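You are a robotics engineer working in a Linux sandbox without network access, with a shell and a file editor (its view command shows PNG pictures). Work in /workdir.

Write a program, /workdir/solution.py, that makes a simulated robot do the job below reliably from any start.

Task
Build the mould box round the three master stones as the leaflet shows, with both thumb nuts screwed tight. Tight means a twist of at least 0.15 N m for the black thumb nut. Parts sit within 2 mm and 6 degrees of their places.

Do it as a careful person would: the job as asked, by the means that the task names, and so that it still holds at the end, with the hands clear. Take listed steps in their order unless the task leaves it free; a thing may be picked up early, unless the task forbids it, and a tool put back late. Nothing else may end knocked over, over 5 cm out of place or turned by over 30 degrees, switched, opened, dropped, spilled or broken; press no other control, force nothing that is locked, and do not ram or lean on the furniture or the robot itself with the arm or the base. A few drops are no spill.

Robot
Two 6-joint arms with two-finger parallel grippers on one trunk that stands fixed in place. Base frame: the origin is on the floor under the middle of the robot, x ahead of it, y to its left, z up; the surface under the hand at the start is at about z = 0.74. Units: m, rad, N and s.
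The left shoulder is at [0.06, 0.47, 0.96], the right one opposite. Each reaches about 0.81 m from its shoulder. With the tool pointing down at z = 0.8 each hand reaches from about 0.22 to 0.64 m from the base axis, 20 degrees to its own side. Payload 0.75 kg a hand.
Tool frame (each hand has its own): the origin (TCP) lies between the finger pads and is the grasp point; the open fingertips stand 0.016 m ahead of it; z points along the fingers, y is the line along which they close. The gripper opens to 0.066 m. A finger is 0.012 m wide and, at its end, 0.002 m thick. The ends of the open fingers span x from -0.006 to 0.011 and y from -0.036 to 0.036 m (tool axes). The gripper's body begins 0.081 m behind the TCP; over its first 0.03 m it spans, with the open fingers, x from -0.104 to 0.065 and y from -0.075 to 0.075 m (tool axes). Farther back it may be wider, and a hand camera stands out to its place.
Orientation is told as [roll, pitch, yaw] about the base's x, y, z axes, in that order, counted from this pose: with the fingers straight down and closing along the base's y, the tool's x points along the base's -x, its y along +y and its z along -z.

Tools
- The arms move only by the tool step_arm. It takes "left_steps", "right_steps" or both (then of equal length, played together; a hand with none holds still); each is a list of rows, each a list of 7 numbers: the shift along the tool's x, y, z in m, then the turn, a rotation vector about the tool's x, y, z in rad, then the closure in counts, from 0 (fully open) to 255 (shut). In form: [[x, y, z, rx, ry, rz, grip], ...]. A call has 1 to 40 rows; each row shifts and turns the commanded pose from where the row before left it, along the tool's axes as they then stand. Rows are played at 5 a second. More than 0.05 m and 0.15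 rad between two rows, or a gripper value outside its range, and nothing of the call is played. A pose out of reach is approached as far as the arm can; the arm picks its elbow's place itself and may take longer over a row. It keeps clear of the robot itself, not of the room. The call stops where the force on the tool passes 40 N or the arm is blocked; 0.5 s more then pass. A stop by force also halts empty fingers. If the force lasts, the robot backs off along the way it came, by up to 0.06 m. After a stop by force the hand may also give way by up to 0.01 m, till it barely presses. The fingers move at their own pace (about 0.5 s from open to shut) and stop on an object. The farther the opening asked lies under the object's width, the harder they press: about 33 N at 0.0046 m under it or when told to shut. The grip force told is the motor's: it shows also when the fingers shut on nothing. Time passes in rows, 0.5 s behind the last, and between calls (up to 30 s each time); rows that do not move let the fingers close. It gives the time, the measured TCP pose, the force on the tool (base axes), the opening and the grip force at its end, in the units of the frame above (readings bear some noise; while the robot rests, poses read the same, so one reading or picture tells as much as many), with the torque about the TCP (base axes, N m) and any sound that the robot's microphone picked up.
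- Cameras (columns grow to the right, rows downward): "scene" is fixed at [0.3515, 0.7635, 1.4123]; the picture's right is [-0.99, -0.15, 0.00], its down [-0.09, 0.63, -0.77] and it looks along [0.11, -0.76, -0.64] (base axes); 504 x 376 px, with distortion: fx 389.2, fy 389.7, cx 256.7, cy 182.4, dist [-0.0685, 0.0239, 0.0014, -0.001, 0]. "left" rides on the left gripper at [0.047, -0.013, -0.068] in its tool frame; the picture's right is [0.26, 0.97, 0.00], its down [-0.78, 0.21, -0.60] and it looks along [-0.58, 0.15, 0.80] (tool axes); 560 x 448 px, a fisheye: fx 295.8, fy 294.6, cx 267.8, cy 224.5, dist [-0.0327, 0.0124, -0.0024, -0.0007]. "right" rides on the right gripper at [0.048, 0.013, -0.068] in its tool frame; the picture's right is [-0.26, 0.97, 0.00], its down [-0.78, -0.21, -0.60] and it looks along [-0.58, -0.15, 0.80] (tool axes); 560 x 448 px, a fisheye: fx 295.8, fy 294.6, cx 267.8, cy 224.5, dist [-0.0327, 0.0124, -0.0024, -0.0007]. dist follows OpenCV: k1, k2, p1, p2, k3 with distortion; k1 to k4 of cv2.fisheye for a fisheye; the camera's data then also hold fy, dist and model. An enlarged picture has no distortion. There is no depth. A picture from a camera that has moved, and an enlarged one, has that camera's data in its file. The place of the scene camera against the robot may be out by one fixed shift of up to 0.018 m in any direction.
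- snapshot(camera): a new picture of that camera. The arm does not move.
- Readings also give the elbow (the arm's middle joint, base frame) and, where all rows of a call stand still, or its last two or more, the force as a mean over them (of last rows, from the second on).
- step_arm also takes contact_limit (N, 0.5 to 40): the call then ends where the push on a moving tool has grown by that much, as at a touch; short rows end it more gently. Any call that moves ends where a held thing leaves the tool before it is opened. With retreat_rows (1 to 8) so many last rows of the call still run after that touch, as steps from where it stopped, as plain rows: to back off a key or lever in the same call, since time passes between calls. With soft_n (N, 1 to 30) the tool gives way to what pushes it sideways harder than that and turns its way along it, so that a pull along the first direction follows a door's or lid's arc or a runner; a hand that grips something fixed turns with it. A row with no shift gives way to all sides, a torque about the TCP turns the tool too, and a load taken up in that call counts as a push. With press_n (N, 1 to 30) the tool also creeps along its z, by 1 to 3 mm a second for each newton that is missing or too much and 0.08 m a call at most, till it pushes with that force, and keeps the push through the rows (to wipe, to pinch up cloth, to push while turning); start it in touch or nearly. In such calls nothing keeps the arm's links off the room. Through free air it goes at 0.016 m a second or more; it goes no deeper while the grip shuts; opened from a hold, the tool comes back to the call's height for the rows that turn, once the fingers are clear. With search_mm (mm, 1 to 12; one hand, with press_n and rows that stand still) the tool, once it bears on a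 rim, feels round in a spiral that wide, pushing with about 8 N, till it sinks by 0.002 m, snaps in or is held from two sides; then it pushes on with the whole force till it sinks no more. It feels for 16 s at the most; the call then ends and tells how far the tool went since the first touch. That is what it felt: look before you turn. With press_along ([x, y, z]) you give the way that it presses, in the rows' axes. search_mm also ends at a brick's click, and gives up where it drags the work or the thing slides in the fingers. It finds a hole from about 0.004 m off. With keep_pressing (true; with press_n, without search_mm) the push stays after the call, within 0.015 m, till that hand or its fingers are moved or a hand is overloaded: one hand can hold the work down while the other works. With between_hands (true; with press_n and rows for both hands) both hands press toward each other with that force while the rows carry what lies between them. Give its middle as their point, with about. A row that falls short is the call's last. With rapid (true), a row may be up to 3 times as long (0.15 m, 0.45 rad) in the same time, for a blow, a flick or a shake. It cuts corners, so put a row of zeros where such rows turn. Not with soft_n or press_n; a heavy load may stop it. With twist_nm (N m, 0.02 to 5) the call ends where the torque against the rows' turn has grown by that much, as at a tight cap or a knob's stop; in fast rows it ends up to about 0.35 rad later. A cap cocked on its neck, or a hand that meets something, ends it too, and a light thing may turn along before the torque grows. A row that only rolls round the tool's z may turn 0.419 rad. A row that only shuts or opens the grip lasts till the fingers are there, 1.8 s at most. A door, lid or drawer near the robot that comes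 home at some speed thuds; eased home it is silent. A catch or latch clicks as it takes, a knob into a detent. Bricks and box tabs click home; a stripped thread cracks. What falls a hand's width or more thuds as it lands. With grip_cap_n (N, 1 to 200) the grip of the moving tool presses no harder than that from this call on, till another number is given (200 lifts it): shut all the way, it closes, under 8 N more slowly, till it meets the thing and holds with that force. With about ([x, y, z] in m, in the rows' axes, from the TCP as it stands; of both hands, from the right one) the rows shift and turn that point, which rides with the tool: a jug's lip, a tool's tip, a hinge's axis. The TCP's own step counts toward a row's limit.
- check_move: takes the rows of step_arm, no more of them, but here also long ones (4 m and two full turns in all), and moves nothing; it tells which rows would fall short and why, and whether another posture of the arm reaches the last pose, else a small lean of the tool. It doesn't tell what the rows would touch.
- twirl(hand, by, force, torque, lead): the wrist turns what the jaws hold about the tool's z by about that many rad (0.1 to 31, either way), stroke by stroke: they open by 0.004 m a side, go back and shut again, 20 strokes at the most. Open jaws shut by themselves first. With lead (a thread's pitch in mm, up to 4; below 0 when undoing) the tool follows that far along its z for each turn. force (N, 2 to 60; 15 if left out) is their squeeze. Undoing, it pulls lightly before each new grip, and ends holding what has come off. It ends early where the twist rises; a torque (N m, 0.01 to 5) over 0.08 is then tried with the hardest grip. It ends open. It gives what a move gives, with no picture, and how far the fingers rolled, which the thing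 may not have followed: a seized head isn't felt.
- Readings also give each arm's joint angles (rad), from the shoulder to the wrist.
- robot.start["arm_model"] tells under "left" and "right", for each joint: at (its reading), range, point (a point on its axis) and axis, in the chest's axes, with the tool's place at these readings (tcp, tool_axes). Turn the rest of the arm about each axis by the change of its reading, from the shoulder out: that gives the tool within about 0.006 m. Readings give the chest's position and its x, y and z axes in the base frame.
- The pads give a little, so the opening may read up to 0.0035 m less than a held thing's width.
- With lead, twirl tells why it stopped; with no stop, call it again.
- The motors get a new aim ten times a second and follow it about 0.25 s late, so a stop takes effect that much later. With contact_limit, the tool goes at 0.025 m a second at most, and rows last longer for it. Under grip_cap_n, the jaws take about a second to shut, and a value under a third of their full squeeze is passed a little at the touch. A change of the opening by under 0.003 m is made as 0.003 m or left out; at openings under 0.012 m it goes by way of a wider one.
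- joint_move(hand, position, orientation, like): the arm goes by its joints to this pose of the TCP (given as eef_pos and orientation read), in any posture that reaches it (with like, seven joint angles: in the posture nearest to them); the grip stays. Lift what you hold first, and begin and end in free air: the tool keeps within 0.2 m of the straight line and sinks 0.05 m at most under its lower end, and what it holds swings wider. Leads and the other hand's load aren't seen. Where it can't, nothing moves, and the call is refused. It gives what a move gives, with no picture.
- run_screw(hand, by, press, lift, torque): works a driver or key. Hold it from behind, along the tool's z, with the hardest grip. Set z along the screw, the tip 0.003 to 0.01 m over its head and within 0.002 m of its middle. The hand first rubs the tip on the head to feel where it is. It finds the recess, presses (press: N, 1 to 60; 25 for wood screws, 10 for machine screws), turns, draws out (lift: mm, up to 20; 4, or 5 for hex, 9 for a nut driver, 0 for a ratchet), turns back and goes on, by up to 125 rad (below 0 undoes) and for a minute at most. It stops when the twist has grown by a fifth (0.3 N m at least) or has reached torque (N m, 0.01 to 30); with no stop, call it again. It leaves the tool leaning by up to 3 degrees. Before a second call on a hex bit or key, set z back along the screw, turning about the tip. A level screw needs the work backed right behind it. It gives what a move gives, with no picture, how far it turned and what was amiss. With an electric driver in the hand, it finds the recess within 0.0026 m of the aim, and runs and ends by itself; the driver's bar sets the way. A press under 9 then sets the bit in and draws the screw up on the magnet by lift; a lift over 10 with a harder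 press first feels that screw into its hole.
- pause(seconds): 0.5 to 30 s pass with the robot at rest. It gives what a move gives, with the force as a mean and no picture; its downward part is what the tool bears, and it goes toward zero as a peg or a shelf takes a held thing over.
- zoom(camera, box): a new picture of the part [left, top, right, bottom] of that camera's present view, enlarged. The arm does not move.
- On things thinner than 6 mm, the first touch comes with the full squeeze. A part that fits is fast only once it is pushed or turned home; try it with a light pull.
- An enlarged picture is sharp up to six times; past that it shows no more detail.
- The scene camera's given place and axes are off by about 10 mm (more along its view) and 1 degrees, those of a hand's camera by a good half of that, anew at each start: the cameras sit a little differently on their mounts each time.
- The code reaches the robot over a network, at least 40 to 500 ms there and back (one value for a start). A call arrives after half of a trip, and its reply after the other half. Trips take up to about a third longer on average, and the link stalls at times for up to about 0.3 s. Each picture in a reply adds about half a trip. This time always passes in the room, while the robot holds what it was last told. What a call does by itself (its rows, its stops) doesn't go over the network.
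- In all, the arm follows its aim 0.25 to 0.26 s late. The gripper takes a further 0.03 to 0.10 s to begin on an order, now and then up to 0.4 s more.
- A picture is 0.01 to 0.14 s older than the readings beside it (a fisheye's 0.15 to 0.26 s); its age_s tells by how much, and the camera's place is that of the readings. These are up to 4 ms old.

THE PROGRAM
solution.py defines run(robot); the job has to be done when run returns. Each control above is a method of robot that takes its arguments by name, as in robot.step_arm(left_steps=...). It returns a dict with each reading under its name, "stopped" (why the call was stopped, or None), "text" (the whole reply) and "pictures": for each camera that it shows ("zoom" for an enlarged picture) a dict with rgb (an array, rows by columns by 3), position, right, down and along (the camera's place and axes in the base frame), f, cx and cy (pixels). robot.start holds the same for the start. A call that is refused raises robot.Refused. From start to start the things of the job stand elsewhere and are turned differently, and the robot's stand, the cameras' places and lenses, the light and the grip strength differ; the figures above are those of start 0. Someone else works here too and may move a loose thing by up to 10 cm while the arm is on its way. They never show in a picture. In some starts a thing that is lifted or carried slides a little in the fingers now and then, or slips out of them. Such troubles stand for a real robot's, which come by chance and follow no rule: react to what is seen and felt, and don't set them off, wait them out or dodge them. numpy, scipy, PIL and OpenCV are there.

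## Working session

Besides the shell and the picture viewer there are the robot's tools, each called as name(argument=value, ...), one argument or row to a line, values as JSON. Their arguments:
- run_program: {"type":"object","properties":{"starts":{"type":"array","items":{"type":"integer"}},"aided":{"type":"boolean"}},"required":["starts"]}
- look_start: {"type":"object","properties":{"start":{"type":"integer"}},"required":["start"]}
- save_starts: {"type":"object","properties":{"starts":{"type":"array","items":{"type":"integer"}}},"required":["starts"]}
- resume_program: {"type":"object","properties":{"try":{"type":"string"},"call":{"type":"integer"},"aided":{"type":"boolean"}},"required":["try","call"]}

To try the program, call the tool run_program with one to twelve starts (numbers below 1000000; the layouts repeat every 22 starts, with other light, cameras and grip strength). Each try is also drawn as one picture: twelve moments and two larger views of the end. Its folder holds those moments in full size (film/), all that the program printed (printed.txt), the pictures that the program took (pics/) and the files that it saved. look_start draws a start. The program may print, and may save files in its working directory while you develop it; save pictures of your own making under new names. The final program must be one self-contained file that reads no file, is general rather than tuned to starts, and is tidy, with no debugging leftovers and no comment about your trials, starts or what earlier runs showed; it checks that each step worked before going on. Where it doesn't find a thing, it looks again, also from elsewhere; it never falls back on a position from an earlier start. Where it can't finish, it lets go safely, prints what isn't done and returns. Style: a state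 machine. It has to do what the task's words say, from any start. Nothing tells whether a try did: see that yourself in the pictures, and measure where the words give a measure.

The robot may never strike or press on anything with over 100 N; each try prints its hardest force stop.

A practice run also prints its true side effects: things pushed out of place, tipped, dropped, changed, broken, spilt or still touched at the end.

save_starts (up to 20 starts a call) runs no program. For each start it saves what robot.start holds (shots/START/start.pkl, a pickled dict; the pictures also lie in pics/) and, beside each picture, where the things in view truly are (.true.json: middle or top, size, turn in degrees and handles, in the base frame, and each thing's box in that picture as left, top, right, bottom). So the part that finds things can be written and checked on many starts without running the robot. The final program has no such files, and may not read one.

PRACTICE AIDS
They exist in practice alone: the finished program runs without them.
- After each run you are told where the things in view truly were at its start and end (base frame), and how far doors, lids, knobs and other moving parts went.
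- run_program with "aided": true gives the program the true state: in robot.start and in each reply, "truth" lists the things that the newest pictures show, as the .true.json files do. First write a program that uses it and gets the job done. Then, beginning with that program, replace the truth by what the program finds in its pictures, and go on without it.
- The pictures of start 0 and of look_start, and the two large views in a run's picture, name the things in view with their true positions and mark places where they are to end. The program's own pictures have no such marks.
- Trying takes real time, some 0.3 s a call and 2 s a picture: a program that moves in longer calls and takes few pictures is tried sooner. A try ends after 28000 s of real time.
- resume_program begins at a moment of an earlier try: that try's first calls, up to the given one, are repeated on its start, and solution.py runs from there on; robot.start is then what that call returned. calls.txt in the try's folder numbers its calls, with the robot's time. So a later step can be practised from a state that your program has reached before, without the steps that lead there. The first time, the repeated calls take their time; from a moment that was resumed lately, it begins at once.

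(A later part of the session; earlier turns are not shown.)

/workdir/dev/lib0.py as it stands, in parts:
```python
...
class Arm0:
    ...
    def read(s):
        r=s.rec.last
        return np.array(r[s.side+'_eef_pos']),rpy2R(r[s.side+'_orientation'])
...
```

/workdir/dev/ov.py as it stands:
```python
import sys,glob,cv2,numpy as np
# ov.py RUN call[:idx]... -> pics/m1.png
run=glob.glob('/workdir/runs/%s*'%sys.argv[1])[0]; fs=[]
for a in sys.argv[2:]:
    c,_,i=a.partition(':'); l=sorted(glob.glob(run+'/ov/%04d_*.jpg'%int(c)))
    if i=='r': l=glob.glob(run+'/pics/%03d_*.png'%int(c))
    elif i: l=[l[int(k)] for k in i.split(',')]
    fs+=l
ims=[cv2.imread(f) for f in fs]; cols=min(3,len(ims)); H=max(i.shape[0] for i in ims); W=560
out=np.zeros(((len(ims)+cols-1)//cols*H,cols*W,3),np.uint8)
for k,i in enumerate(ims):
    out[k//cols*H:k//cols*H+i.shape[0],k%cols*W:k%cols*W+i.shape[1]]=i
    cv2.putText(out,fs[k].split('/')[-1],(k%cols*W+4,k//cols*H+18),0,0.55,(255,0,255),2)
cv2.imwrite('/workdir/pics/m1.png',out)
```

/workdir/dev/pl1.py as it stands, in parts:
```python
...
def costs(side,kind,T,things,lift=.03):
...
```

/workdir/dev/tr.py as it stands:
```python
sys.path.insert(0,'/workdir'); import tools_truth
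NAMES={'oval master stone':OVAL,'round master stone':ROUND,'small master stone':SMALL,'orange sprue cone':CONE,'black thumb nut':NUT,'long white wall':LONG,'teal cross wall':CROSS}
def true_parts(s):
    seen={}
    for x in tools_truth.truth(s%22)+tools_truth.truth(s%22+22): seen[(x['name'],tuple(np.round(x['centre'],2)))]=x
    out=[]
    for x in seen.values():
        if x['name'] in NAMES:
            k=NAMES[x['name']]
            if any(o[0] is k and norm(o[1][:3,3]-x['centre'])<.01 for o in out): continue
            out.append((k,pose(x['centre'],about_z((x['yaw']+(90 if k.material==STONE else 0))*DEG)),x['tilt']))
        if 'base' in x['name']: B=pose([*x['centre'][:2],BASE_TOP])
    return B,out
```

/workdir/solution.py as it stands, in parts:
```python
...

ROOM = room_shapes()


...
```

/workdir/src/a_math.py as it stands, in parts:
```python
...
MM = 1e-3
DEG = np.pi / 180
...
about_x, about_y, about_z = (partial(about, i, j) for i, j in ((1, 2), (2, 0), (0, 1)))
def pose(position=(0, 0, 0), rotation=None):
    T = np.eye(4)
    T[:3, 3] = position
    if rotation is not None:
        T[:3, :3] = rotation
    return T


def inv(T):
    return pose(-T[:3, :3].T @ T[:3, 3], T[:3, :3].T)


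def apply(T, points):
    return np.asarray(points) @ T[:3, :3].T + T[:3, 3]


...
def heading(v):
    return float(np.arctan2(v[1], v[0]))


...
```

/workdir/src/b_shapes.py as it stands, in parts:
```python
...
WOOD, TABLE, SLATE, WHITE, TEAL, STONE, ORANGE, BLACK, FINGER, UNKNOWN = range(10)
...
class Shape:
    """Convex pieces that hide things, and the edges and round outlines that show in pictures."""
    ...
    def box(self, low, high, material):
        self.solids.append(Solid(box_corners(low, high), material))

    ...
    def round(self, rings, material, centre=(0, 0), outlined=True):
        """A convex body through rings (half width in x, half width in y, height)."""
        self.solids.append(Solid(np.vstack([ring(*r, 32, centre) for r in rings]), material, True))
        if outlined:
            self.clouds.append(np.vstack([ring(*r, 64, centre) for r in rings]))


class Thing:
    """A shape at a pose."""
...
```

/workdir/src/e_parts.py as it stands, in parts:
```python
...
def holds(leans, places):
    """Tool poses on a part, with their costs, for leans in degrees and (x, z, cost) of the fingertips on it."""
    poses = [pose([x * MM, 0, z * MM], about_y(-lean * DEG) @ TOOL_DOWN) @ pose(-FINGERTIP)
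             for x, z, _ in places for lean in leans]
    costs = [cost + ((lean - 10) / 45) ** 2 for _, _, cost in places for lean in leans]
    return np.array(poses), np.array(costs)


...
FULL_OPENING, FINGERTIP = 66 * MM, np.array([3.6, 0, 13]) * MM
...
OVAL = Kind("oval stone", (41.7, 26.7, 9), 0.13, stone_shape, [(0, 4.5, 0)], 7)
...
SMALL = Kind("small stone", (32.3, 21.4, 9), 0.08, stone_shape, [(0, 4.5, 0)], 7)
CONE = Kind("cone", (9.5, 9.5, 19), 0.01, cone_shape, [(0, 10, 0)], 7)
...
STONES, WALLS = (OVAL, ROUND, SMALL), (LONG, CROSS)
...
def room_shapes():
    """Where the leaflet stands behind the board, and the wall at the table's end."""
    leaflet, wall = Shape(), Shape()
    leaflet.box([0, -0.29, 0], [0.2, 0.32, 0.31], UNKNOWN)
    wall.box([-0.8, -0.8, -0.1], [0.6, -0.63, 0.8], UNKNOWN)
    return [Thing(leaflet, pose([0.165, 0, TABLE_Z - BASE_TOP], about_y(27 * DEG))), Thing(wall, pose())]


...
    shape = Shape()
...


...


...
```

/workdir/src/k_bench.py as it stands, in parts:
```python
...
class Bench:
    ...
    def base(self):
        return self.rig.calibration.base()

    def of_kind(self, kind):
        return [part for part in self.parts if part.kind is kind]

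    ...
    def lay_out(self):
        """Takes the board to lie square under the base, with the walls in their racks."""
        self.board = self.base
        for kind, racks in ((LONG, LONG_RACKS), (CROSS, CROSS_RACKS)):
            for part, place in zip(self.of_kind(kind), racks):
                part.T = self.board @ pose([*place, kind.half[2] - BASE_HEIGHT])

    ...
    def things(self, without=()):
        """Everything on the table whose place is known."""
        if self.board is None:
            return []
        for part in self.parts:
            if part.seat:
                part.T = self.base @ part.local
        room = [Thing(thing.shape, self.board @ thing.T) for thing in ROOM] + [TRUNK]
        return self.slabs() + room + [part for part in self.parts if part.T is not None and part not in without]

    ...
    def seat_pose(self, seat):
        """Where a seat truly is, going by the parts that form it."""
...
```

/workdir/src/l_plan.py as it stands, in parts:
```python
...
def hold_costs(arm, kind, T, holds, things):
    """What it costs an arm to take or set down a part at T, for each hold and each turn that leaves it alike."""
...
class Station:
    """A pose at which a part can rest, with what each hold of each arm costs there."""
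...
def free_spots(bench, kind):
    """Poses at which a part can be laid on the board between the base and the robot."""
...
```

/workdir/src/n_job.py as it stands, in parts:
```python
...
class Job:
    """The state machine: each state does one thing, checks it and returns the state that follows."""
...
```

```bash
cd /workdir; python - <<'E'
p='src/e_parts.py'; s=open(p).read()
s=s.replace('''ROOM = room_shapes()
''','''def trunk():
    """The part of the robot's body that a hand can meet."""
    shape = Shape()
    shape.box([-0.1, -0.6, 0.5], [0.18, 0.6, 0.842], UNKNOWN)
    return Thing(shape, pose())


ROOM, TRUNK = room_shapes(), trunk()
''')
open(p,'w').write(s)
p='src/k_bench.py'; s=open(p).read()
s=s.replace("for thing in ROOM]\n","for thing in ROOM] + [TRUNK]\n")
open(p,'w').write(s)
E
cat > dev/s2.py <<'E'
exec(open('/workdir/dev/load.py').read()); exec(open('/workdir/dev/tr.py').read())
log=lambda *a:None
def setup(s):
    st=pickle.load(open('/workdir/shots/%d/start.pkl'%s,'rb'))
    class R: start=st; Refused=RuntimeError
    job=Job(R); b=job.bench; B,parts=true_parts(s)
    job.rig.calibration.x[:3]=[B[0,3],B[1,3],0]; b.lay_out()
    for k,T,tilt in parts:
        if k in WALLS: continue
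        p=next((p for p in b.of_kind(k) if p.T is None),None)
        if p is None: continue
        if k is CONE and tilt>45: T=T@pose(rotation=about_y(79*DEG))
        p.T=T
    return job,b
def best(stn):
    o=[]
    for a in range(2):
        c=stn.costs[a]+stn.kind.hold_costs; h=stn.kind.holds[c.argmin()]
        o.append('-' if not np.isfinite(c.min()) else '%.1f(%d:%.0f%s)'%(c.min(),np.isfinite(c).sum(),np.degrees(np.arctan2(h[0,2],-h[2,2])),'/%.0f'%(apply(h,FINGERTIP)[0]*1e3) if stn.kind in WALLS else ''))
    return 'L%s R%s'%tuple(o)
if sys.argv[1]=='seats':
  for s in eval(sys.argv[2]):
    job,b=setup(s); print(s,b.base[:2,3])
    for step in b.steps:
        print('    ',' | '.join(best(Station(b,x.kind,b.seat_pose(x),x)) for x in step))
        for x in step:
            p=next(p for p in b.of_kind(x.kind) if p.seat is None); p.seat=x; p.local=x.local
if sys.argv[1]=='parts':
  for s in eval(sys.argv[2]):
    job,b=setup(s); o=[]
    for step in b.steps:
        for p in b.parts:
            if p.kind in [x.kind for x in step] and p.T is not None:
                stn=Station(b,p.kind,p.T,without=[p])
                if (stn.costs+p.kind.hold_costs).min()>2.5: o.append('%s %s y%.0f %s'%(p.kind.name,np.round(apply(inv(b.base),p.T[:3,3])[:2]*1e3),heading(p.T[:3,0])/DEG,best(stn)))
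        for x in step:
            p=next(p for p in b.of_kind(x.kind) if p.seat is None); p.seat=x; p.local=x.local
    print(s,b.base[:2,3],'; '.join(o))
E
python dev/s2.py seats "[1,2,0,9,8,17,6,16]"; python dev/s2.py parts "range(20)"
```

```text
1 [0.463 0.009]
     L1.0(5:38) R- | L0.1(10:20) R0.2(9:20) | L- R0.7(7:38)
     L0.0(11:10) R0.6(6:38) | L0.1(10:20) R0.2(9:20) | L0.5(7:38) R0.0(11:10)
     L0.8(52:38/-20) R1.0(47:38/-20) | L0.1(105:10/0) R0.1(105:20/0)
     L0.1(31:10/-24) R- | L0.1(67:10/-24) R1.8(11:38/-12) | L0.9(24:38/-12) R0.1(61:20/-24) | L- R0.1(31:10/-24)
     L0.0(11:10) R1.9(3:50) | L1.3(3:45) R0.0(11:10)
2 [ 0.463 -0.091]
     L0.9(5:38) R0.9(5:38) | L0.8(6:38) R0.0(11:10) | L- R0.8(7:38)
     L0.2(9:20) R0.1(10:20) | L0.6(6:38) R0.0(11:10) | L- R0.0(11:10)
     L3.8(18:50/-60) R0.2(99:20/0) | L0.5(55:38/0) R0.0(107:10/0)
     L0.1(27:20/-24) R1.0(8:38/-12) | L1.8(11:38/-12) R0.1(67:10/-24) | L- R0.1(67:10/-24) | L- R0.0(31:10/-24)
     L0.0(10:20) R0.2(7:30) | L- R0.0(11:10)
0 [0.513 0.009]
     L0.9(5:38) R- | L0.3(8:30) R0.4(8:30) | L- R0.7(7:38)
     L0.0(10:20) R1.4(3:45) | L0.2(8:30) R0.3(7:30) | L1.1(5:45) R0.0(10:20)
     L3.4(25:45/-60) R3.8(23:50/-60) | L0.2(89:20/0) R0.3(82:30/0)
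     L0.0(31:10/-24) R- | L0.2(47:20/-24) R- | L2.8(4:45/-12) R0.4(40:30/-12) | L- R0.0(31:10/-24)
     L0.0(11:10) R5.3(1:55) | L2.8(2:55) R0.0(11:10)
9 [ 0.513 -0.041]
     L0.9(5:38) R- | L0.7(7:38) R0.1(9:20) | L- R0.7(7:38)
     L0.1(9:20) R0.5(6:38) | L0.5(6:38) R0.1(9:20) | L3.8(2:55) R0.0(11:10)
     L5.8(12:50/-72) R1.7(37:45/-20) | L0.5(59:38/0) R0.1(107:20/0)
     L0.1(27:20/-24) R- | L0.8(23:38/-12) R0.8(23:38/-12) | L- R0.1(61:20/-24) | L- R0.0(31:10/-24)
     L0.0(10:20) R1.4(3:45) | L- R0.0(11:10)
8 [ 0.513 -0.091]
     L1.3(5:45) R1.0(5:45) | L2.0(3:45) R0.1(11:20) | L- R0.8(7:38)
     L0.4(7:30) R0.2(8:30) | L1.4(3:45) R0.0(10:20) | L- R0.0(11:10)
     L- R0.9(58:38/0) | L1.2(40:45/-20) R0.1(107:10/0)
     L0.5(15:20/-24) R2.9(1:45/-12) | L- R0.2(47:20/-24) | L- R0.0(67:10/-24) | L- R0.0(31:10/-24)
     L0.2(9:20) R0.5(6:38) | L- R0.0(11:10)
17 [0.563 0.009]
     L0.9(5:38) R- | L0.7(7:38) R0.9(6:38) | L- R0.6(7:38)
     L0.2(9:30) R5.0(1:55) | L0.5(6:38) R0.7(5:38) | L2.9(2:50) R0.2(8:30)
     L- R- | L0.6(58:38/0) R0.8(52:38/-20)
     L0.1(25:20/-24) R- | L0.6(28:38/-12) R- | L- R0.9(17:38/-12) | L- R0.1(20:20/-24)
     L0.0(10:20) R- | L- R0.1(10:20)
6 [ 0.563 -0.041]
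     L1.0(5:45) R- | L1.7(4:45) R0.4(7:30) | L- R0.6(7:38)
     L0.4(7:38) R1.3(4:45) | L1.3(4:45) R0.3(7:30) | L- R0.1(10:20)
     L- R9.2(4:50/-85) | L1.3(39:45/-20) R0.3(80:30/0)
     L0.4(15:20/-24) R- | L2.9(4:45/-12) R2.9(4:45/-12) | L- R0.3(40:30/-12) | L- R0.0(30:10/-24)
     L0.2(9:30) R3.6(1:55) | L- R0.0(11:20)
16 [ 0.563 -0.141]
     L- R0.9(5:45) | L- R0.1(10:20) | L- R1.0(7:38)
     L2.4(3:55) R0.2(8:30) | L- R0.0(10:20) | L- R0.0(11:10)
     L- R2.6(34:45/-20) | L6.4(8:55/-72) R0.1(107:10/0)
     L- R1.6(4:38/-12) | L- R0.2(44:20/-24) | L- R0.0(67:10/-24) | L- R0.0(31:10/-24)
     L0.7(5:38) R0.5(6:38) | L- R0.0(11:10)
0 [0.513 0.009] 
1 [0.463 0.009] 
2 [ 0.463 -0.091] 
3 [0.513 0.009] 
4 [0.463 0.009] oval stone [  27. -397.] y1 L- R-
5 [0.513 0.009] small stone [   7. -391.] y-16 L- R-
6 [ 0.563 -0.041] oval stone [  27. -394.] y-2 L- R-; cone [ 56. 373.] y178 L3.9(2:55) R-
7 [0.463 0.009] 
8 [ 0.513 -0.091] 
9 [ 0.513 -0.041] cone [-86. 420.] y-9 L2.6(3:45) R-; thumb nut [125. 113.] y70 L- R-
10 [ 0.463 -0.091] small stone [124.  44.] y85 L- R4.0(2:50)
11 [0.463 0.009] 
12 [ 0.463 -0.091] 
13 [ 0.463 -0.091] cone [-149.  420.] y-138 L- R-
14 [ 0.463 -0.091] oval stone [  17. -399.] y-170 L- R-
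15 [0.463 0.009] cone [151. 161.] y51 L- R-
16 [ 0.563 -0.141] 
17 [0.563 0.009] 
18 [ 0.563 -0.141] 
19 [0.513 0.009] cone [ 51. 422.] y14 L- R-
```

```bash
cd /workdir; cat > dev/s3.py <<'E'
sys_argv=__import__('sys').argv; sys_argv[1:]=['none']
exec(open('/workdir/dev/s2.py').read())
def detail(b,kind,T,without,variants):
    things=b.things(without)
    for name,V in variants:
        o=[]
        for arm in b.rig.arms:
            c=hold_costs(arm,kind,T,V@kind.holds,things).min(1)+kind.hold_costs
            o.append(' '.join('%.0f:%.1f'%(np.degrees(np.arctan2(h[0,2],-h[2,2])),x) for h,x in zip(kind.holds,c) if np.isfinite(x)))
        print('   ',name,o)
V=[('%d/%d'%(y,r),pose([0,y*MM,0],about_x(r*DEG))) for y,r in((0,0),(3,0),(-3,0),(3,-7),(-3,7),(3,-11),(-3,11))]
for s,k in((4,OVAL),(5,SMALL),(6,OVAL),(14,OVAL),(10,SMALL)):
    job,b=setup(s); p=b.of_kind(k)[0]; print(s,k.name); detail(b,k,p.T,[p],V if s!=10 else V[:1])
print(len(free_spots(b,SMALL)))
for T in free_spots(b,SMALL)[::5]: print(T[:2,3],heading(T[:3,0])/DEG,end=''); detail(b,SMALL,T,[],V[:1])
E
python dev/s3.py | cut -c1-200
```

```text
4 oval stone
    0/0 ['', '']
    3/0 ['', '']
    -3/0 ['', '']
    3/-7 ['', '']
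    -3/7 ['', '-25:2.4 -12:0.7 0:0.2 10:0.2 20:1.5']
    3/-11 ['', '-12:1.3']
    -3/11 ['', '-35:2.8 -25:1.0 -12:0.3 0:0.1 10:0.1 20:0.9']
5 small stone
    0/0 ['', '']
    3/0 ['', '20:2.4 30:2.2 38:4.7']
    -3/0 ['', '-35:4.2 -25:2.4']
    3/-7 ['', '0:1.7 10:1.0 20:0.7 30:0.8 38:2.1']
    -3/7 ['', '-35:1.8 -25:0.6 -12:0.5 0:0.9 10:1.7']
    3/-11 ['', '-12:1.8 0:0.9 10:1.1 20:1.2 30:1.2 38:1.8']
    -3/11 ['', '-35:1.6 -25:0.7 -12:0.3 0:0.2 10:0.6 20:2.3']
6 oval stone
    0/0 ['', '']
    3/0 ['', '']
    -3/0 ['', '']
    3/-7 ['', '']
    -3/7 ['', '-12:2.1 0:1.3 10:1.5']
    3/-11 ['', '-25:3.3 -12:2.8']
    -3/11 ['', '-12:1.2 0:0.2 10:0.4 20:0.8']
14 oval stone
    0/0 ['', '']
    3/0 ['', '-12:2.2']
    -3/0 ['', '10:1.5 20:2.0 45:2.8 50:4.6']
    3/-7 ['', '-35:1.8 -25:1.6 -12:0.7 0:0.5 10:0.6 20:1.7']
    -3/7 ['', '-12:0.9 0:0.1 10:0.1 20:0.5 30:1.3 38:1.3 45:1.1 50:1.4 55:1.7']
    3/-11 ['', '-35:1.6 -25:1.3 -12:0.7 0:0.6 10:0.5 20:0.6 30:1.6']
    -3/11 ['', '-25:1.5 -12:0.3 0:0.1 10:0.1 20:0.3 30:0.9 38:1.0 45:1.1 50:1.4 55:1.8']
10 small stone
    0/0 ['', '50:4.0 55:4.9']
54
[ 0.335 -0.251] 0.0    0/0 ['', '-12:0.3 0:0.1 10:0.2 20:0.5 30:0.7 38:0.8 45:1.1 50:2.1']
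[ 0.335 -0.251] 150.0    0/0 ['', '-25:0.6 -12:0.3 0:0.1 10:0.1 20:0.3 30:0.5 38:0.7 45:1.0 50:1.3']
[ 0.335 -0.211] 119.99999999999999    0/0 ['50:4.1', '-35:1.0 -25:0.6 -12:0.3 0:0.2 10:0.2 20:0.3 30:0.5 38:0.7 45:1.0 50:1.3 55:1.6']
[ 0.335 -0.171] 90.0    0/0 ['-35:3.9 38:2.4 45:1.1 50:1.2 55:1.6', '-35:1.0 -25:0.6 -12:0.3 0:0.1 10:0.1 20:0.3 30:0.6 38:0.7 45:1.0 50:1.3 55:1.6']
[ 0.335 -0.131] 59.99999999999999    0/0 ['', '-35:1.1 -25:0.6 -12:0.2 0:0.1 10:0.0 20:0.8 45:2.0']
[ 0.335 -0.091] 29.999999999999996    0/0 ['', '-35:3.5 -25:0.7 -12:0.2 0:0.1 10:0.0 20:0.3 30:0.9 38:1.3 45:1.2 50:1.3']
[ 0.335 -0.051] 0.0    0/0 ['-12:0.8 0:2.1 10:0.7 20:0.3 30:0.3 38:0.6 45:0.8 50:2.4', '-35:2.4 -25:0.7 -12:0.3 0:0.1 10:0.1 20:0.2 30:0.4 38:0.6 45:0.9 50:2.5']
[ 0.335 -0.051] 150.0    0/0 ['-12:0.6 0:2.1 10:0.2 20:0.1 30:0.3 38:0.6 45:0.9 50:1.1', '-35:1.1 -25:0.7 -12:0.3 0:0.2 10:0.2 20:0.3 30:0.4 38:0.7 45:0.9 50:1.2']
[ 0.335 -0.011] 119.99999999999999    0/0 ['0:0.2 10:0.0 20:0.1 30:1.1', '-35:1.1 -25:0.8 -12:0.4 0:0.1 10:0.1 20:0.2 30:0.4 38:0.6 45:0.9 50:1.6']
[0.335 0.029] 90.0    0/0 ['-35:2.4 -25:0.9 -12:0.4 0:0.1 10:0.0 20:0.1 30:0.4', '-35:1.4 -25:0.9 -12:0.6 0:0.6 10:0.0 20:0.1 30:0.3 38:0.7 45:1.0 50:1.2 55:1.5']
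[0.335 0.069] 59.99999999999999    0/0 ['-35:1.1 -25:0.6 -12:0.3 0:0.1 10:0.3 20:0.4 30:0.5 38:0.8 45:1.4 50:3.3', '-35:3.0 10:0.5 20:0.0 30:0.5']
```

```bash
cd /workdir; grep -h " gauge " runs/019_start0/log.txt | sed -n '7,10p;13,15p;23,27p' | cut -c1-120; grep -h " gauge " runs/019_start9/log.txt | sed -n '1,7p' | cut -c1-120; python dev/ov.py 019_start0 210:3,4 237:2,4 89:2,4
```

```text
86|166 gauge [1.0 -0.4 -1.0 -1.2 0.0 0.5] 0.54 [1.1 -0.3 -1.9 -0.9 0.3 0.5] 0.57
89|171 gauge [-0.2 -0.2 0.2 0.2 -0.1 0.1] 0.58 [-0.2 -0.2 0.3 0.1 -0.2 0.1] 0.58
95|177 gauge [-0.0 -0.0 0.3 0.2 0.0 -0.1] 0.57 [-0.1 -0.0 0.5 0.1 0.0 -0.1] 0.57
104|192 gauge [0.0 -0.1 0.1 0.3 -0.0 0.1] 0.54 [0.0 -0.1 0.2 0.3 0.0 0.1] 0.55
125|218 gauge [0.1 -0.1 0.1 0.2 0.1 0.1] 0.49 [0.2 -0.1 0.3 0.2 0.3 0.2] 0.49
138|244 gauge [0.5 0.3 1.0 -0.3 -0.3 0.7] 0.36 [3.2 1.4 2.4 1.0 0.6 -0.4] 0.54
141|248 gauge [0.0 0.0 0.1 0.1 0.1 0.0] 0.55 [0.0 -0.0 0.0 0.1 0.0 0.1] 0.55
189|312 gauge [0.0 -0.0 0.3 0.1 -0.0 0.1] 0.57 [0.1 -0.1 0.7 -0.0 -0.0 0.1] 0.57
192|314 gauge [-0.2 -0.1 0.1 0.1 0.1 0.1] 0.55 [-0.3 -0.1 0.0 0.1 -0.0 0.1] 0.55
198|324 gauge [0.4 -0.0 -0.1 0.1 0.1 0.2] 0.49 [0.4 0.0 -0.5 0.2 0.2 0.3] 0.49
210|348 gauge [0.4 0.6 0.5 -0.4 0.1 0.5] 0.48 [0.9 1.6 3.4 0.7 0.7 -0.4] 0.54
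213|353 gauge [-0.1 -0.0 0.0 0.1 -0.1 -0.0] 0.50 [-0.3 -0.1 -0.2 0.1 -0.3 0.1] 0.49
34|78 gauge [-0.0 0.7 -0.3 0.6 -0.2 -0.1] 0.43 [-2.2 0.6 0.5 0.6 -0.4 -0.0] 0.43
37|86 gauge [0.2 0.1 -0.1 0.0 0.1 0.0] 0.38 [-4.3 -0.1 2.0 0.2 -0.1 0.0] 0.36
47|105 gauge [0.1 -0.1 0.1 -0.2 0.2 0.1] 0.40 [0.0 -0.3 -0.6 -0.3 -0.3 0.5] 0.41
59|131 gauge [-0.7 -0.5 -0.3 0.3 0.2 0.2] 0.31 [-3.9 0.0 0.6 -0.2 -2.3 -1.3] 0.37
62|136 gauge [0.1 0.2 0.0 0.1 0.1 -0.2] 0.26 [0.8 -0.9 1.7 1.1 3.0 1.4] 0.25
72|157 gauge [-0.3 -0.3 -0.1 0.5 -0.3 0.5] 0.26 [-1.5 -0.4 0.6 0.4 -1.2 0.5] 0.27
82|177 gauge [-0.0 -0.5 0.0 0.7 -0.1 0.4] 0.26 [-1.8 -0.1 0.7 -0.1 -1.4 -0.1] 0.27
```

View /workdir/pics/m1.png

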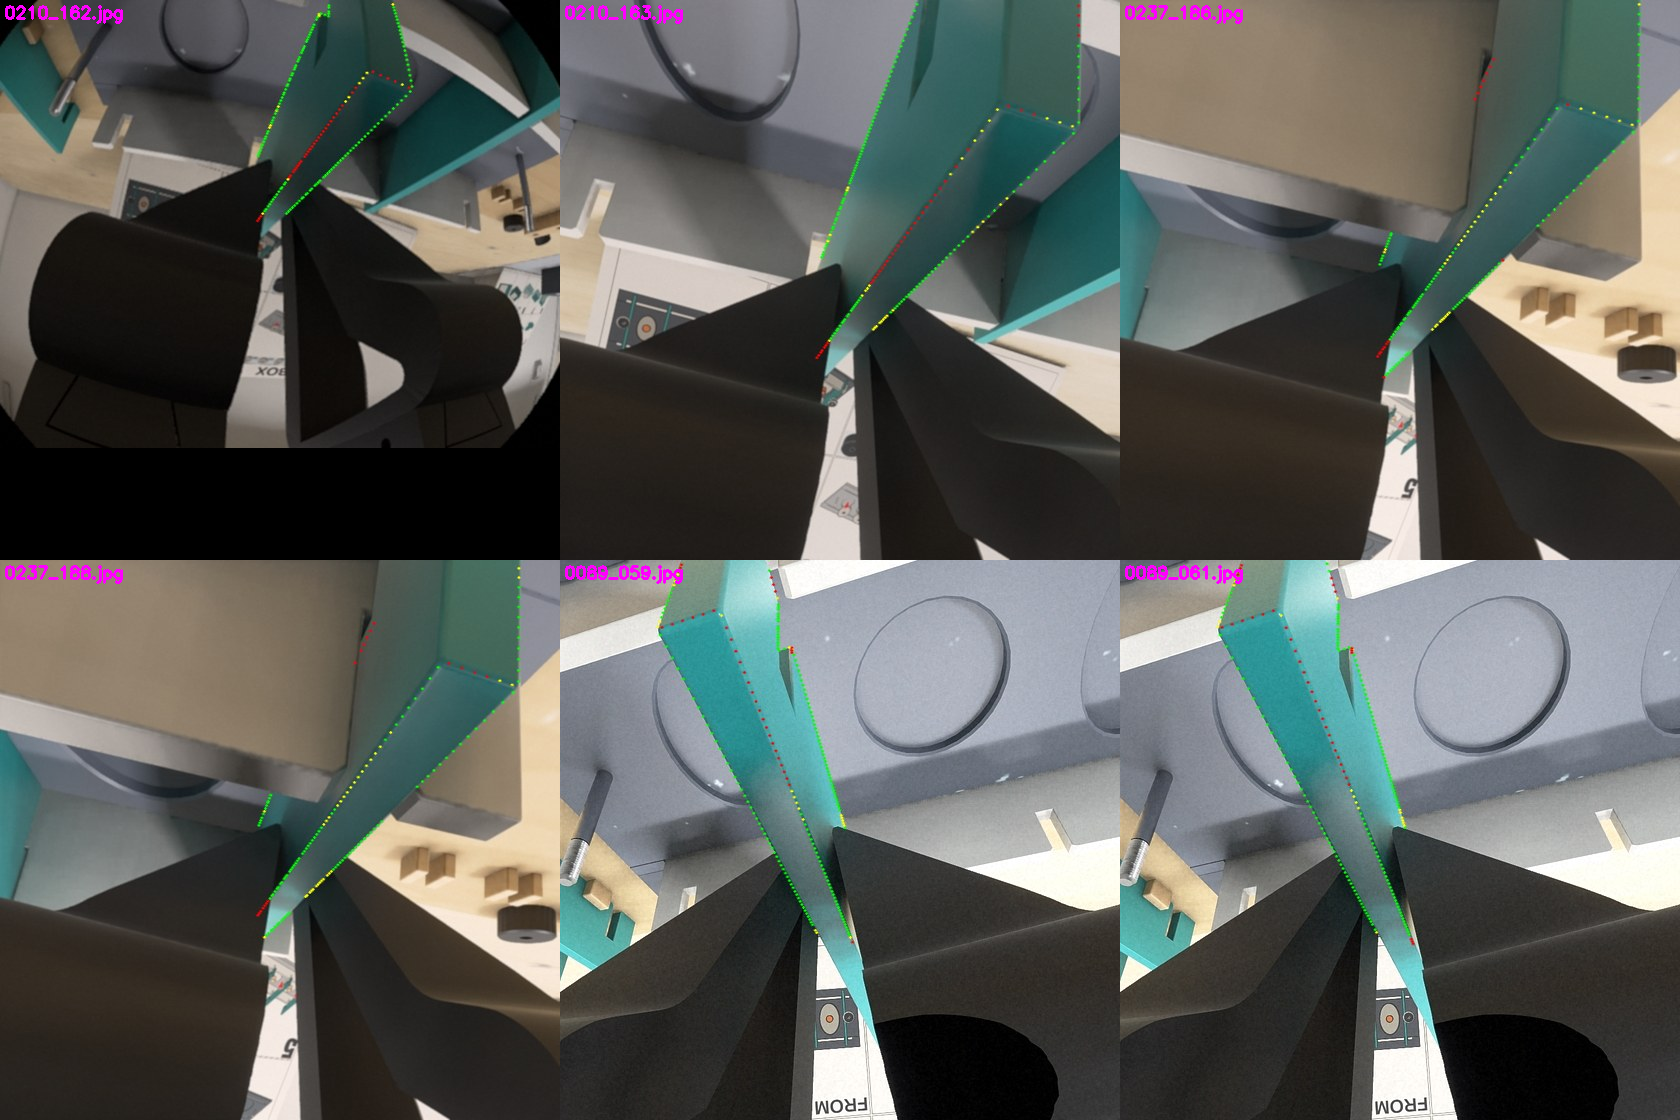

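```bash
cd /workdir; wc -l src/* dev/*.py; cat src/a_math.py src/e_parts.py
```

```text
   122 src/a_math.py
   105 src/b_shapes.py
   270 src/c_vision.py
    79 src/d_kin.py
   179 src/e_parts.py
    78 src/f_calib.py
    85 src/g_arm.py
   195 src/h_find.py
   104 src/i_rig.py
    71 src/j_space.py
   181 src/k_bench.py
   159 src/l_plan.py
   172 src/m_skills.py
   201 src/n_job.py
    19 dev/b1.py
    47 dev/ba.py
    16 dev/build.py
    18 dev/c1.py
    16 dev/cq.py
    20 dev/cq2.py
    22 dev/cq3.py
    10 dev/cq4.py
    11 dev/cq5.py
    29 dev/d1.py
    32 dev/e1.py
    13 dev/e2.py
    41 dev/e3.py
    22 dev/e4.py
    14 dev/e5.py
    18 dev/f1.py
     7 dev/f2.py
    32 dev/fake.py
    19 dev/g0.py
    40 dev/g1.py
    30 dev/g2.py
    20 dev/g3.py
    26 dev/g4.py
    50 dev/g5.py
    30 dev/h1.py
    32 dev/h2.py
    13 dev/h3.py
    66 dev/hooks.py
    41 dev/k1.py
    30 dev/kin.py
    26 dev/lay.py
    11 dev/lay2.py
    41 dev/lib0.py
    22 dev/load.py
    25 dev/m1.py
    17 dev/n1.py
    14 dev/ov.py
     9 dev/p1.py
    37 dev/p2.py
    60 dev/p3.py
    20 dev/p4.py
    28 dev/pl0.py
    21 dev/pl1.py
     6 dev/q1.py
    10 dev/r1.py
    41 dev/rec.py
    25 dev/replay.py
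     7 dev/rp.py
    17 dev/s1.py
    38 dev/s2.py
    15 dev/s3.py
     6 dev/sh.py
     6 dev/t0.py
    13 dev/tr.py
     7 dev/v1.py
    22 dev/v2.py
    15 dev/v3.py
    24 dev/x1.py
    10 dev/x1a.py
     8 dev/x1b.py
    28 dev/x2.py
    11 dev/x2a.py
    16 dev/x3.py
    12 dev/x3a.py
    16 dev/x3b.py
    28 dev/x4.py
  3497 total
from functools import cached_property, partial
from itertools import product

import cv2
import numpy as np
from scipy.ndimage import gaussian_filter1d
from scipy.optimize import linear_sum_assignment
from scipy.spatial import ConvexHull
from scipy.spatial.transform import Rotation

# ---------------------------------------------------------------- rigid motions

X, Y, Z = np.eye(3)
MM = 1e-3
DEG = np.pi / 180
TOOL_DOWN = np.diag([-1.0, 1.0, -1.0])


def rot(vector):
    """Rotation matrix of a rotation vector."""
    return cv2.Rodrigues(np.asarray(vector, float).reshape(3, 1))[0]


def rotvec(matrix):
    return Rotation.from_matrix(matrix).as_rotvec()


def about(i, j, angle):
    """Rotations that turn axis i toward axis j, for one angle or an array of them."""
    R = np.tile(np.eye(3), np.shape(angle) + (1, 1))
    R[..., i, i] = R[..., j, j] = np.cos(angle)
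    R[..., j, i] = np.sin(angle)
    R[..., i, j] = -R[..., j, i]
    return R


about_x, about_y, about_z = (partial(about, i, j) for i, j in ((1, 2), (2, 0), (0, 1)))


def pose(position=(0, 0, 0), rotation=None):
    T = np.eye(4)
    T[:3, 3] = position
    if rotation is not None:
        T[:3, :3] = rotation
    return T


def inv(T):
    return pose(-T[:3, :3].T @ T[:3, 3], T[:3, :3].T)


def apply(T, points):
    return np.asarray(points) @ T[:3, :3].T + T[:3, 3]


def shifted(T, shift):
    return pose(shift) @ T


def nudged(T, twist):
    """T shifted by twist[:3] and turned about its own origin by twist[3:], in outer axes."""
    moved = shifted(T, twist[:3])
    moved[..., :3, :3] = rot(twist[3:]) @ T[..., :3, :3]
    return moved


def between(A, B):
    """The twist for which nudged(A, twist) is B."""
    return np.r_[B[:3, 3] - A[:3, 3], rotvec(B[:3, :3] @ A[:3, :3].T)]


def unit(v):
    return v / (np.linalg.norm(v, axis=-1, keepdims=True) + 1e-12)


def norm(v):
    return float(np.linalg.norm(v))


def skew(v):
    return np.array([[0, -v[2], v[1]], [v[2], 0, -v[0]], [-v[1], v[0], 0.0]])


def lever(arm):
    """Carries a twist about one point over to a point that lies `arm` farther."""
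    M = np.eye(6)
    M[:3, 3:] = -skew(arm)
    return M


def spread(shift, turn):
    """Covariance of a twist from standard deviations in mm and degrees."""
    return np.diag(np.r_[np.broadcast_to(shift, 3) * MM, np.broadcast_to(turn, 3) * DEG] ** 2)


def turned(cov, R):
    M = np.kron(np.eye(2), R)
    return M @ cov @ M.T


def heading(v):
    return float(np.arctan2(v[1], v[0]))


def wrap(angle, period=2 * np.pi):
    return (angle + period / 2) % period - period / 2


def tilt_of(T):
    return float(np.arccos(np.clip(T[2, 2], -1, 1)))


def orthonormal(M):
    U, _, V = np.linalg.svd(M)
    return U @ V



def ramp(value, easy, limit):
    """A cost that grows from 0 at `easy` to 1 at `limit`, and is infinite beyond."""
    share = np.maximum((value - easy) / (limit - easy), 0)
    return np.where(share > 1, np.inf, share ** 2)

# ---------------------------------------------------------------- the kit

BASE_TOP, BASE_HEIGHT, BOARD_HEIGHT = 0.764, 15 * MM, 9 * MM
BASE_HALF = np.array([80, 160]) * MM
BOARD_LOW, BOARD_HIGH = np.array([-170.2, -400]) * MM, np.array([129.8, 400]) * MM
GROOVE_X, GROOVE_DEPTH = 56.2 * MM, 5 * MM
RECESSES = {"oval": (42.5 * MM, 27.4 * MM, 82.2 * MM), "round": (28 * MM, 28 * MM, 0.0),
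            "small": (33.2 * MM, 22.3 * MM, -82 * MM)}
RECESS_DEPTH = 5 * MM
STUD_Y, STUD_TOP = 134.5 * MM, 57 * MM
NOTCHES = np.array([-123.2, -41.05, 41.05, 123.2]) * MM
WALL_TOP = 45 * MM
LONG_RACKS = [(-20.3 * MM, y * MM) for y in (205.3, 250.4)]
CROSS_RACKS = [(40.2 * MM, y * MM) for y in (-205.5, -252.8, -300.2, -347.5)]


def base_shape():
    shape = Shape()
    shape.block(np.r_[-BASE_HALF, -BASE_HEIGHT], np.r_[BASE_HALF, 0], SLATE)
    for sign in (1, -1):
        x0, x1, y = sign * GROOVE_X - 3.55 * MM, sign * GROOVE_X + 3.55 * MM, 140.6 * MM
        shape.line([[x0, -y, 0], [x1, -y, 0], [x1, y, 0], [x0, y, 0]], closed=True, hollow=1)
        shape.round([(3 * MM, 3 * MM, 0), (3 * MM, 3 * MM, STUD_TOP)], UNKNOWN, (0, sign * STUD_Y), outlined=False)
    for a, b, y in RECESSES.values():
        shape.line(ring(a, b, 0, 96, (0, y)), closed=True, hollow=1)
    return shape


def board_shape():
    shape = Shape()
    shape.block(np.r_[BOARD_LOW, -BASE_HEIGHT - BOARD_HEIGHT], np.r_[BOARD_HIGH, -BASE_HEIGHT], WOOD)
    for racks, apart in ((LONG_RACKS, 85.8 * MM), (CROSS_RACKS, 35.2 * MM)):
        for x, y in racks:
            for dx in (-apart, apart):
                for dy in (-6.2 * MM, 6.2 * MM):
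                    middle = np.array([x + dx, y + dy, 5.7 * MM - BASE_HEIGHT])
                    half = np.array([8, 2.5, 5.7]) * MM
                    shape.box(middle - half, middle + half, WOOD)
    shape.block(np.array([-5.5, 321, -15]) * MM, np.array([104.5, 349, 4]) * MM, WOOD)
    return shape


def wall_shape(notches, width, depth, material, up, half):
    """A wall about its middle, its length along x, with notches in its top (up 1) or bottom (up -1)."""
    shape = Shape()
    x, y, z = half
    profile = [(-x, -z), (x, -z), (x, z)]
    for n in notches[::-1]:
        profile += [(n + width / 2, z), (n + width / 2, z - depth), (n - width / 2, z - depth), (n - width / 2, z)]
    profile.append((-x, z))
    for face in (-y, y):
        shape.line([[a, face, b * up] for a, b in profile], closed=True)
    for a, b in profile:
        shape.line([[a, -y, b * up], [a, y, b * up]])
    shape.box([-x, -y, -z * up], [x, y, (z - depth) * up], material)
    cuts = np.r_[-x, np.add.outer(notches, [-width / 2, width / 2]).ravel(), x]
    for a, b in cuts.reshape(-1, 2):
        shape.box([a, -y, (z - depth - MM) * up], [b, y, z * up], material)
    return shape


def stone_shape(half):
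    shape = Shape()
    a, b, h = half
    shape.round([(a - inset * MM, b - inset * MM, z * MM) for inset, z in
                 ((1, -9), (0, -7.5), (0, 3.7), (0.25, 5.7), (0.8, 7.4), (1.7, 8.6), (2.7, 9))], STONE)
    shape.line(ring(4.75 * MM, 4.75 * MM, h - 0.3 * MM, 32), closed=True, hollow=1)
    return shape


def cone_shape(_):
    shape = Shape()
    for rings in (((3.7, -19), (4.3, -18.3), (4.3, -5)), ((6, -6.3), (9.4, 8.3), (9.4, 18.4), (8.8, 19))):
        shape.round([(r * MM, r * MM, z * MM) for r, z in rings], ORANGE)
    return shape


def nut_shape(_):
    shape = Shape()
    shape.round([(r * MM, r * MM, z * MM) for r, z in ((14.1, -8), (15, -7.1), (15, 7.1), (14.1, 8))], BLACK)
    for z in (-8, 8):
        shape.line(ring(3.35 * MM, 3.35 * MM, z * MM, 24), closed=True, hollow=1)
    return shape


def holds(leans, places):
    """Tool poses on a part, with their costs, for leans in degrees and (x, z, cost) of the fingertips on it."""
    poses = [pose([x * MM, 0, z * MM], about_y(-lean * DEG) @ TOOL_DOWN) @ pose(-FINGERTIP)
             for x, z, _ in places for lean in leans]
    costs = [cost + ((lean - 10) / 45) ** 2 for _, _, cost in places for lean in leans]
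    return np.array(poses), np.array(costs)


class Kind:
    """What parts of one sort share: size, shape, the turns that leave them alike, and the ways to hold them."""

    def __init__(self, name, half, mass, shape, places, spare):
        self.name, self.half, self.mass = name, np.array(half) * MM, mass
        self.shape = shape(self.half)
        self.material = self.shape.solids[0].material
        self.round = half[0] == half[1]
        self.turns = np.array([pose(rotation=about_z(a * DEG)) for a in range(0, 360, 10 if self.round else 180)])
        self.holds, self.hold_costs = holds((-35, -25, -12, 0, 10, 20, 30, 38, 45, 50, 55), places)
        self.width = 2 * self.half[1]
        self.opening = min(self.width + 2 * spare * MM, FULL_OPENING)


def along(offsets, height, best):
    return [(x, height, ((x - best) / 40) ** 2) for x in sorted({*offsets, *(-x for x in offsets)})]


FULL_OPENING, FINGERTIP = 66 * MM, np.array([3.6, 0, 13]) * MM
BASE_SHAPE, BOARD_SHAPE = base_shape(), board_shape()
OVAL = Kind("oval stone", (41.7, 26.7, 9), 0.13, stone_shape, [(0, 4.5, 0)], 7)
ROUND = Kind("round stone", (27.25, 27.25, 9), 0.09, stone_shape, [(0, 4.5, 0)], 7)
SMALL = Kind("small stone", (32.3, 21.4, 9), 0.08, stone_shape, [(0, 4.5, 0)], 7)
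CONE = Kind("cone", (9.5, 9.5, 19), 0.01, cone_shape, [(0, 10, 0)], 7)
NUT = Kind("thumb nut", (15, 15, 8), 0.02, nut_shape, [(0, 0, 0)], 7)
LONG = Kind("long wall", (140, 3, 25), 0.1, partial(wall_shape, NOTCHES, 7 * MM, 22 * MM, WHITE, 1),
            along((0, 20, 60, 72, 85, 100), 11, 0), 7)
CROSS = Kind("cross wall", (75, 3, 22.5), 0.05, partial(wall_shape, GROOVE_X * np.array([-1, 1]), 7.6 * MM, 23.5 * MM, TEAL, -1),
             along((0, 12, 24, 32, 40), 9, -20), 6)
STONES, WALLS = (OVAL, ROUND, SMALL), (LONG, CROSS)
LOOSE_KINDS = (*STONES, CONE, NUT)


def attitudes(kind):
    """The ways in which a part of this kind comes to rest on a flat top, each with its odds."""
    def headings(R, step, period, odds):
        return [(about_z(angle * DEG) @ R, odds) for angle in range(0, period, step)]

    if kind is CONE:
        return [(np.eye(3), 1), (about_y(np.pi), 0.8)] + headings(about_y(79 * DEG), 20, 360, 0.92)
    if kind is NUT:
        return [(np.eye(3), 1)] + headings(about_y(90 * DEG), 30, 180, 0.75)
    if kind in WALLS:
        return headings(about_x(90 * DEG), 6, 360, 1) + headings(np.eye(3), 6, 180, 1)
    return headings(np.eye(3), 180 if kind.round else 18, 180, 1)


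def room_shapes():
    """Where the leaflet stands behind the board, and the wall at the table's end."""
    leaflet, wall = Shape(), Shape()
    leaflet.box([0, -0.29, 0], [0.2, 0.32, 0.31], UNKNOWN)
    wall.box([-0.8, -0.8, -0.1], [0.6, -0.63, 0.8], UNKNOWN)
    return [Thing(leaflet, pose([0.165, 0, TABLE_Z - BASE_TOP], about_y(27 * DEG))), Thing(wall, pose())]


def trunk():
    """The part of the robot's body that a hand can meet."""
    shape = Shape()
    shape.box([-0.1, -0.6, 0.5], [0.18, 0.6, 0.842], UNKNOWN)
    return Thing(shape, pose())


ROOM, TRUNK = room_shapes(), trunk()


def finger_shape(sign):
    """One finger in the tool's frame, with the tip of its pad on the plane y = 0."""
    shape, scale = Shape(), np.array([1, sign, 1]) * MM
    tip = np.array([[-1.3, 0, 16], [8.5, 0, 16], [8.5, 2, 16], [-1.3, 2, 16]]) * scale
    waist = np.array([[-15.7, 3.9, -25], [20, 6.2, -25], [16.3, 20.7, -25], [-15.7, 20.7, -25]]) * scale
    neck = np.array([[x, y, -42] for x in (-23, 20) for y in (5.5, 25.5)]) * scale
    root = np.array([[x, y, z] for z, xs in ((-37, (-22, 19)), (-45, (-26, 27.5)), (-52, (-27, 29.5)), (-60, (-22, 25)),
                                             (-75, (-20, 20))) for x in xs for y in (5.5, 27.5)]) * scale
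    shape.solids = [Solid(np.vstack([tip, waist]), FINGER), Solid(np.vstack([waist, neck]), UNKNOWN), Solid(root, UNKNOWN)]
    shape.line(tip, closed=True)
    for ends in zip(tip, waist):
        shape.line(ends)
    return shape


FINGERS = {sign: finger_shape(sign) for sign in (1, -1)}


def fingers(tool, width):
    return [Thing(shape, tool @ pose([0, sign * width / 2, 0])) for sign, shape in FINGERS.items()]
```

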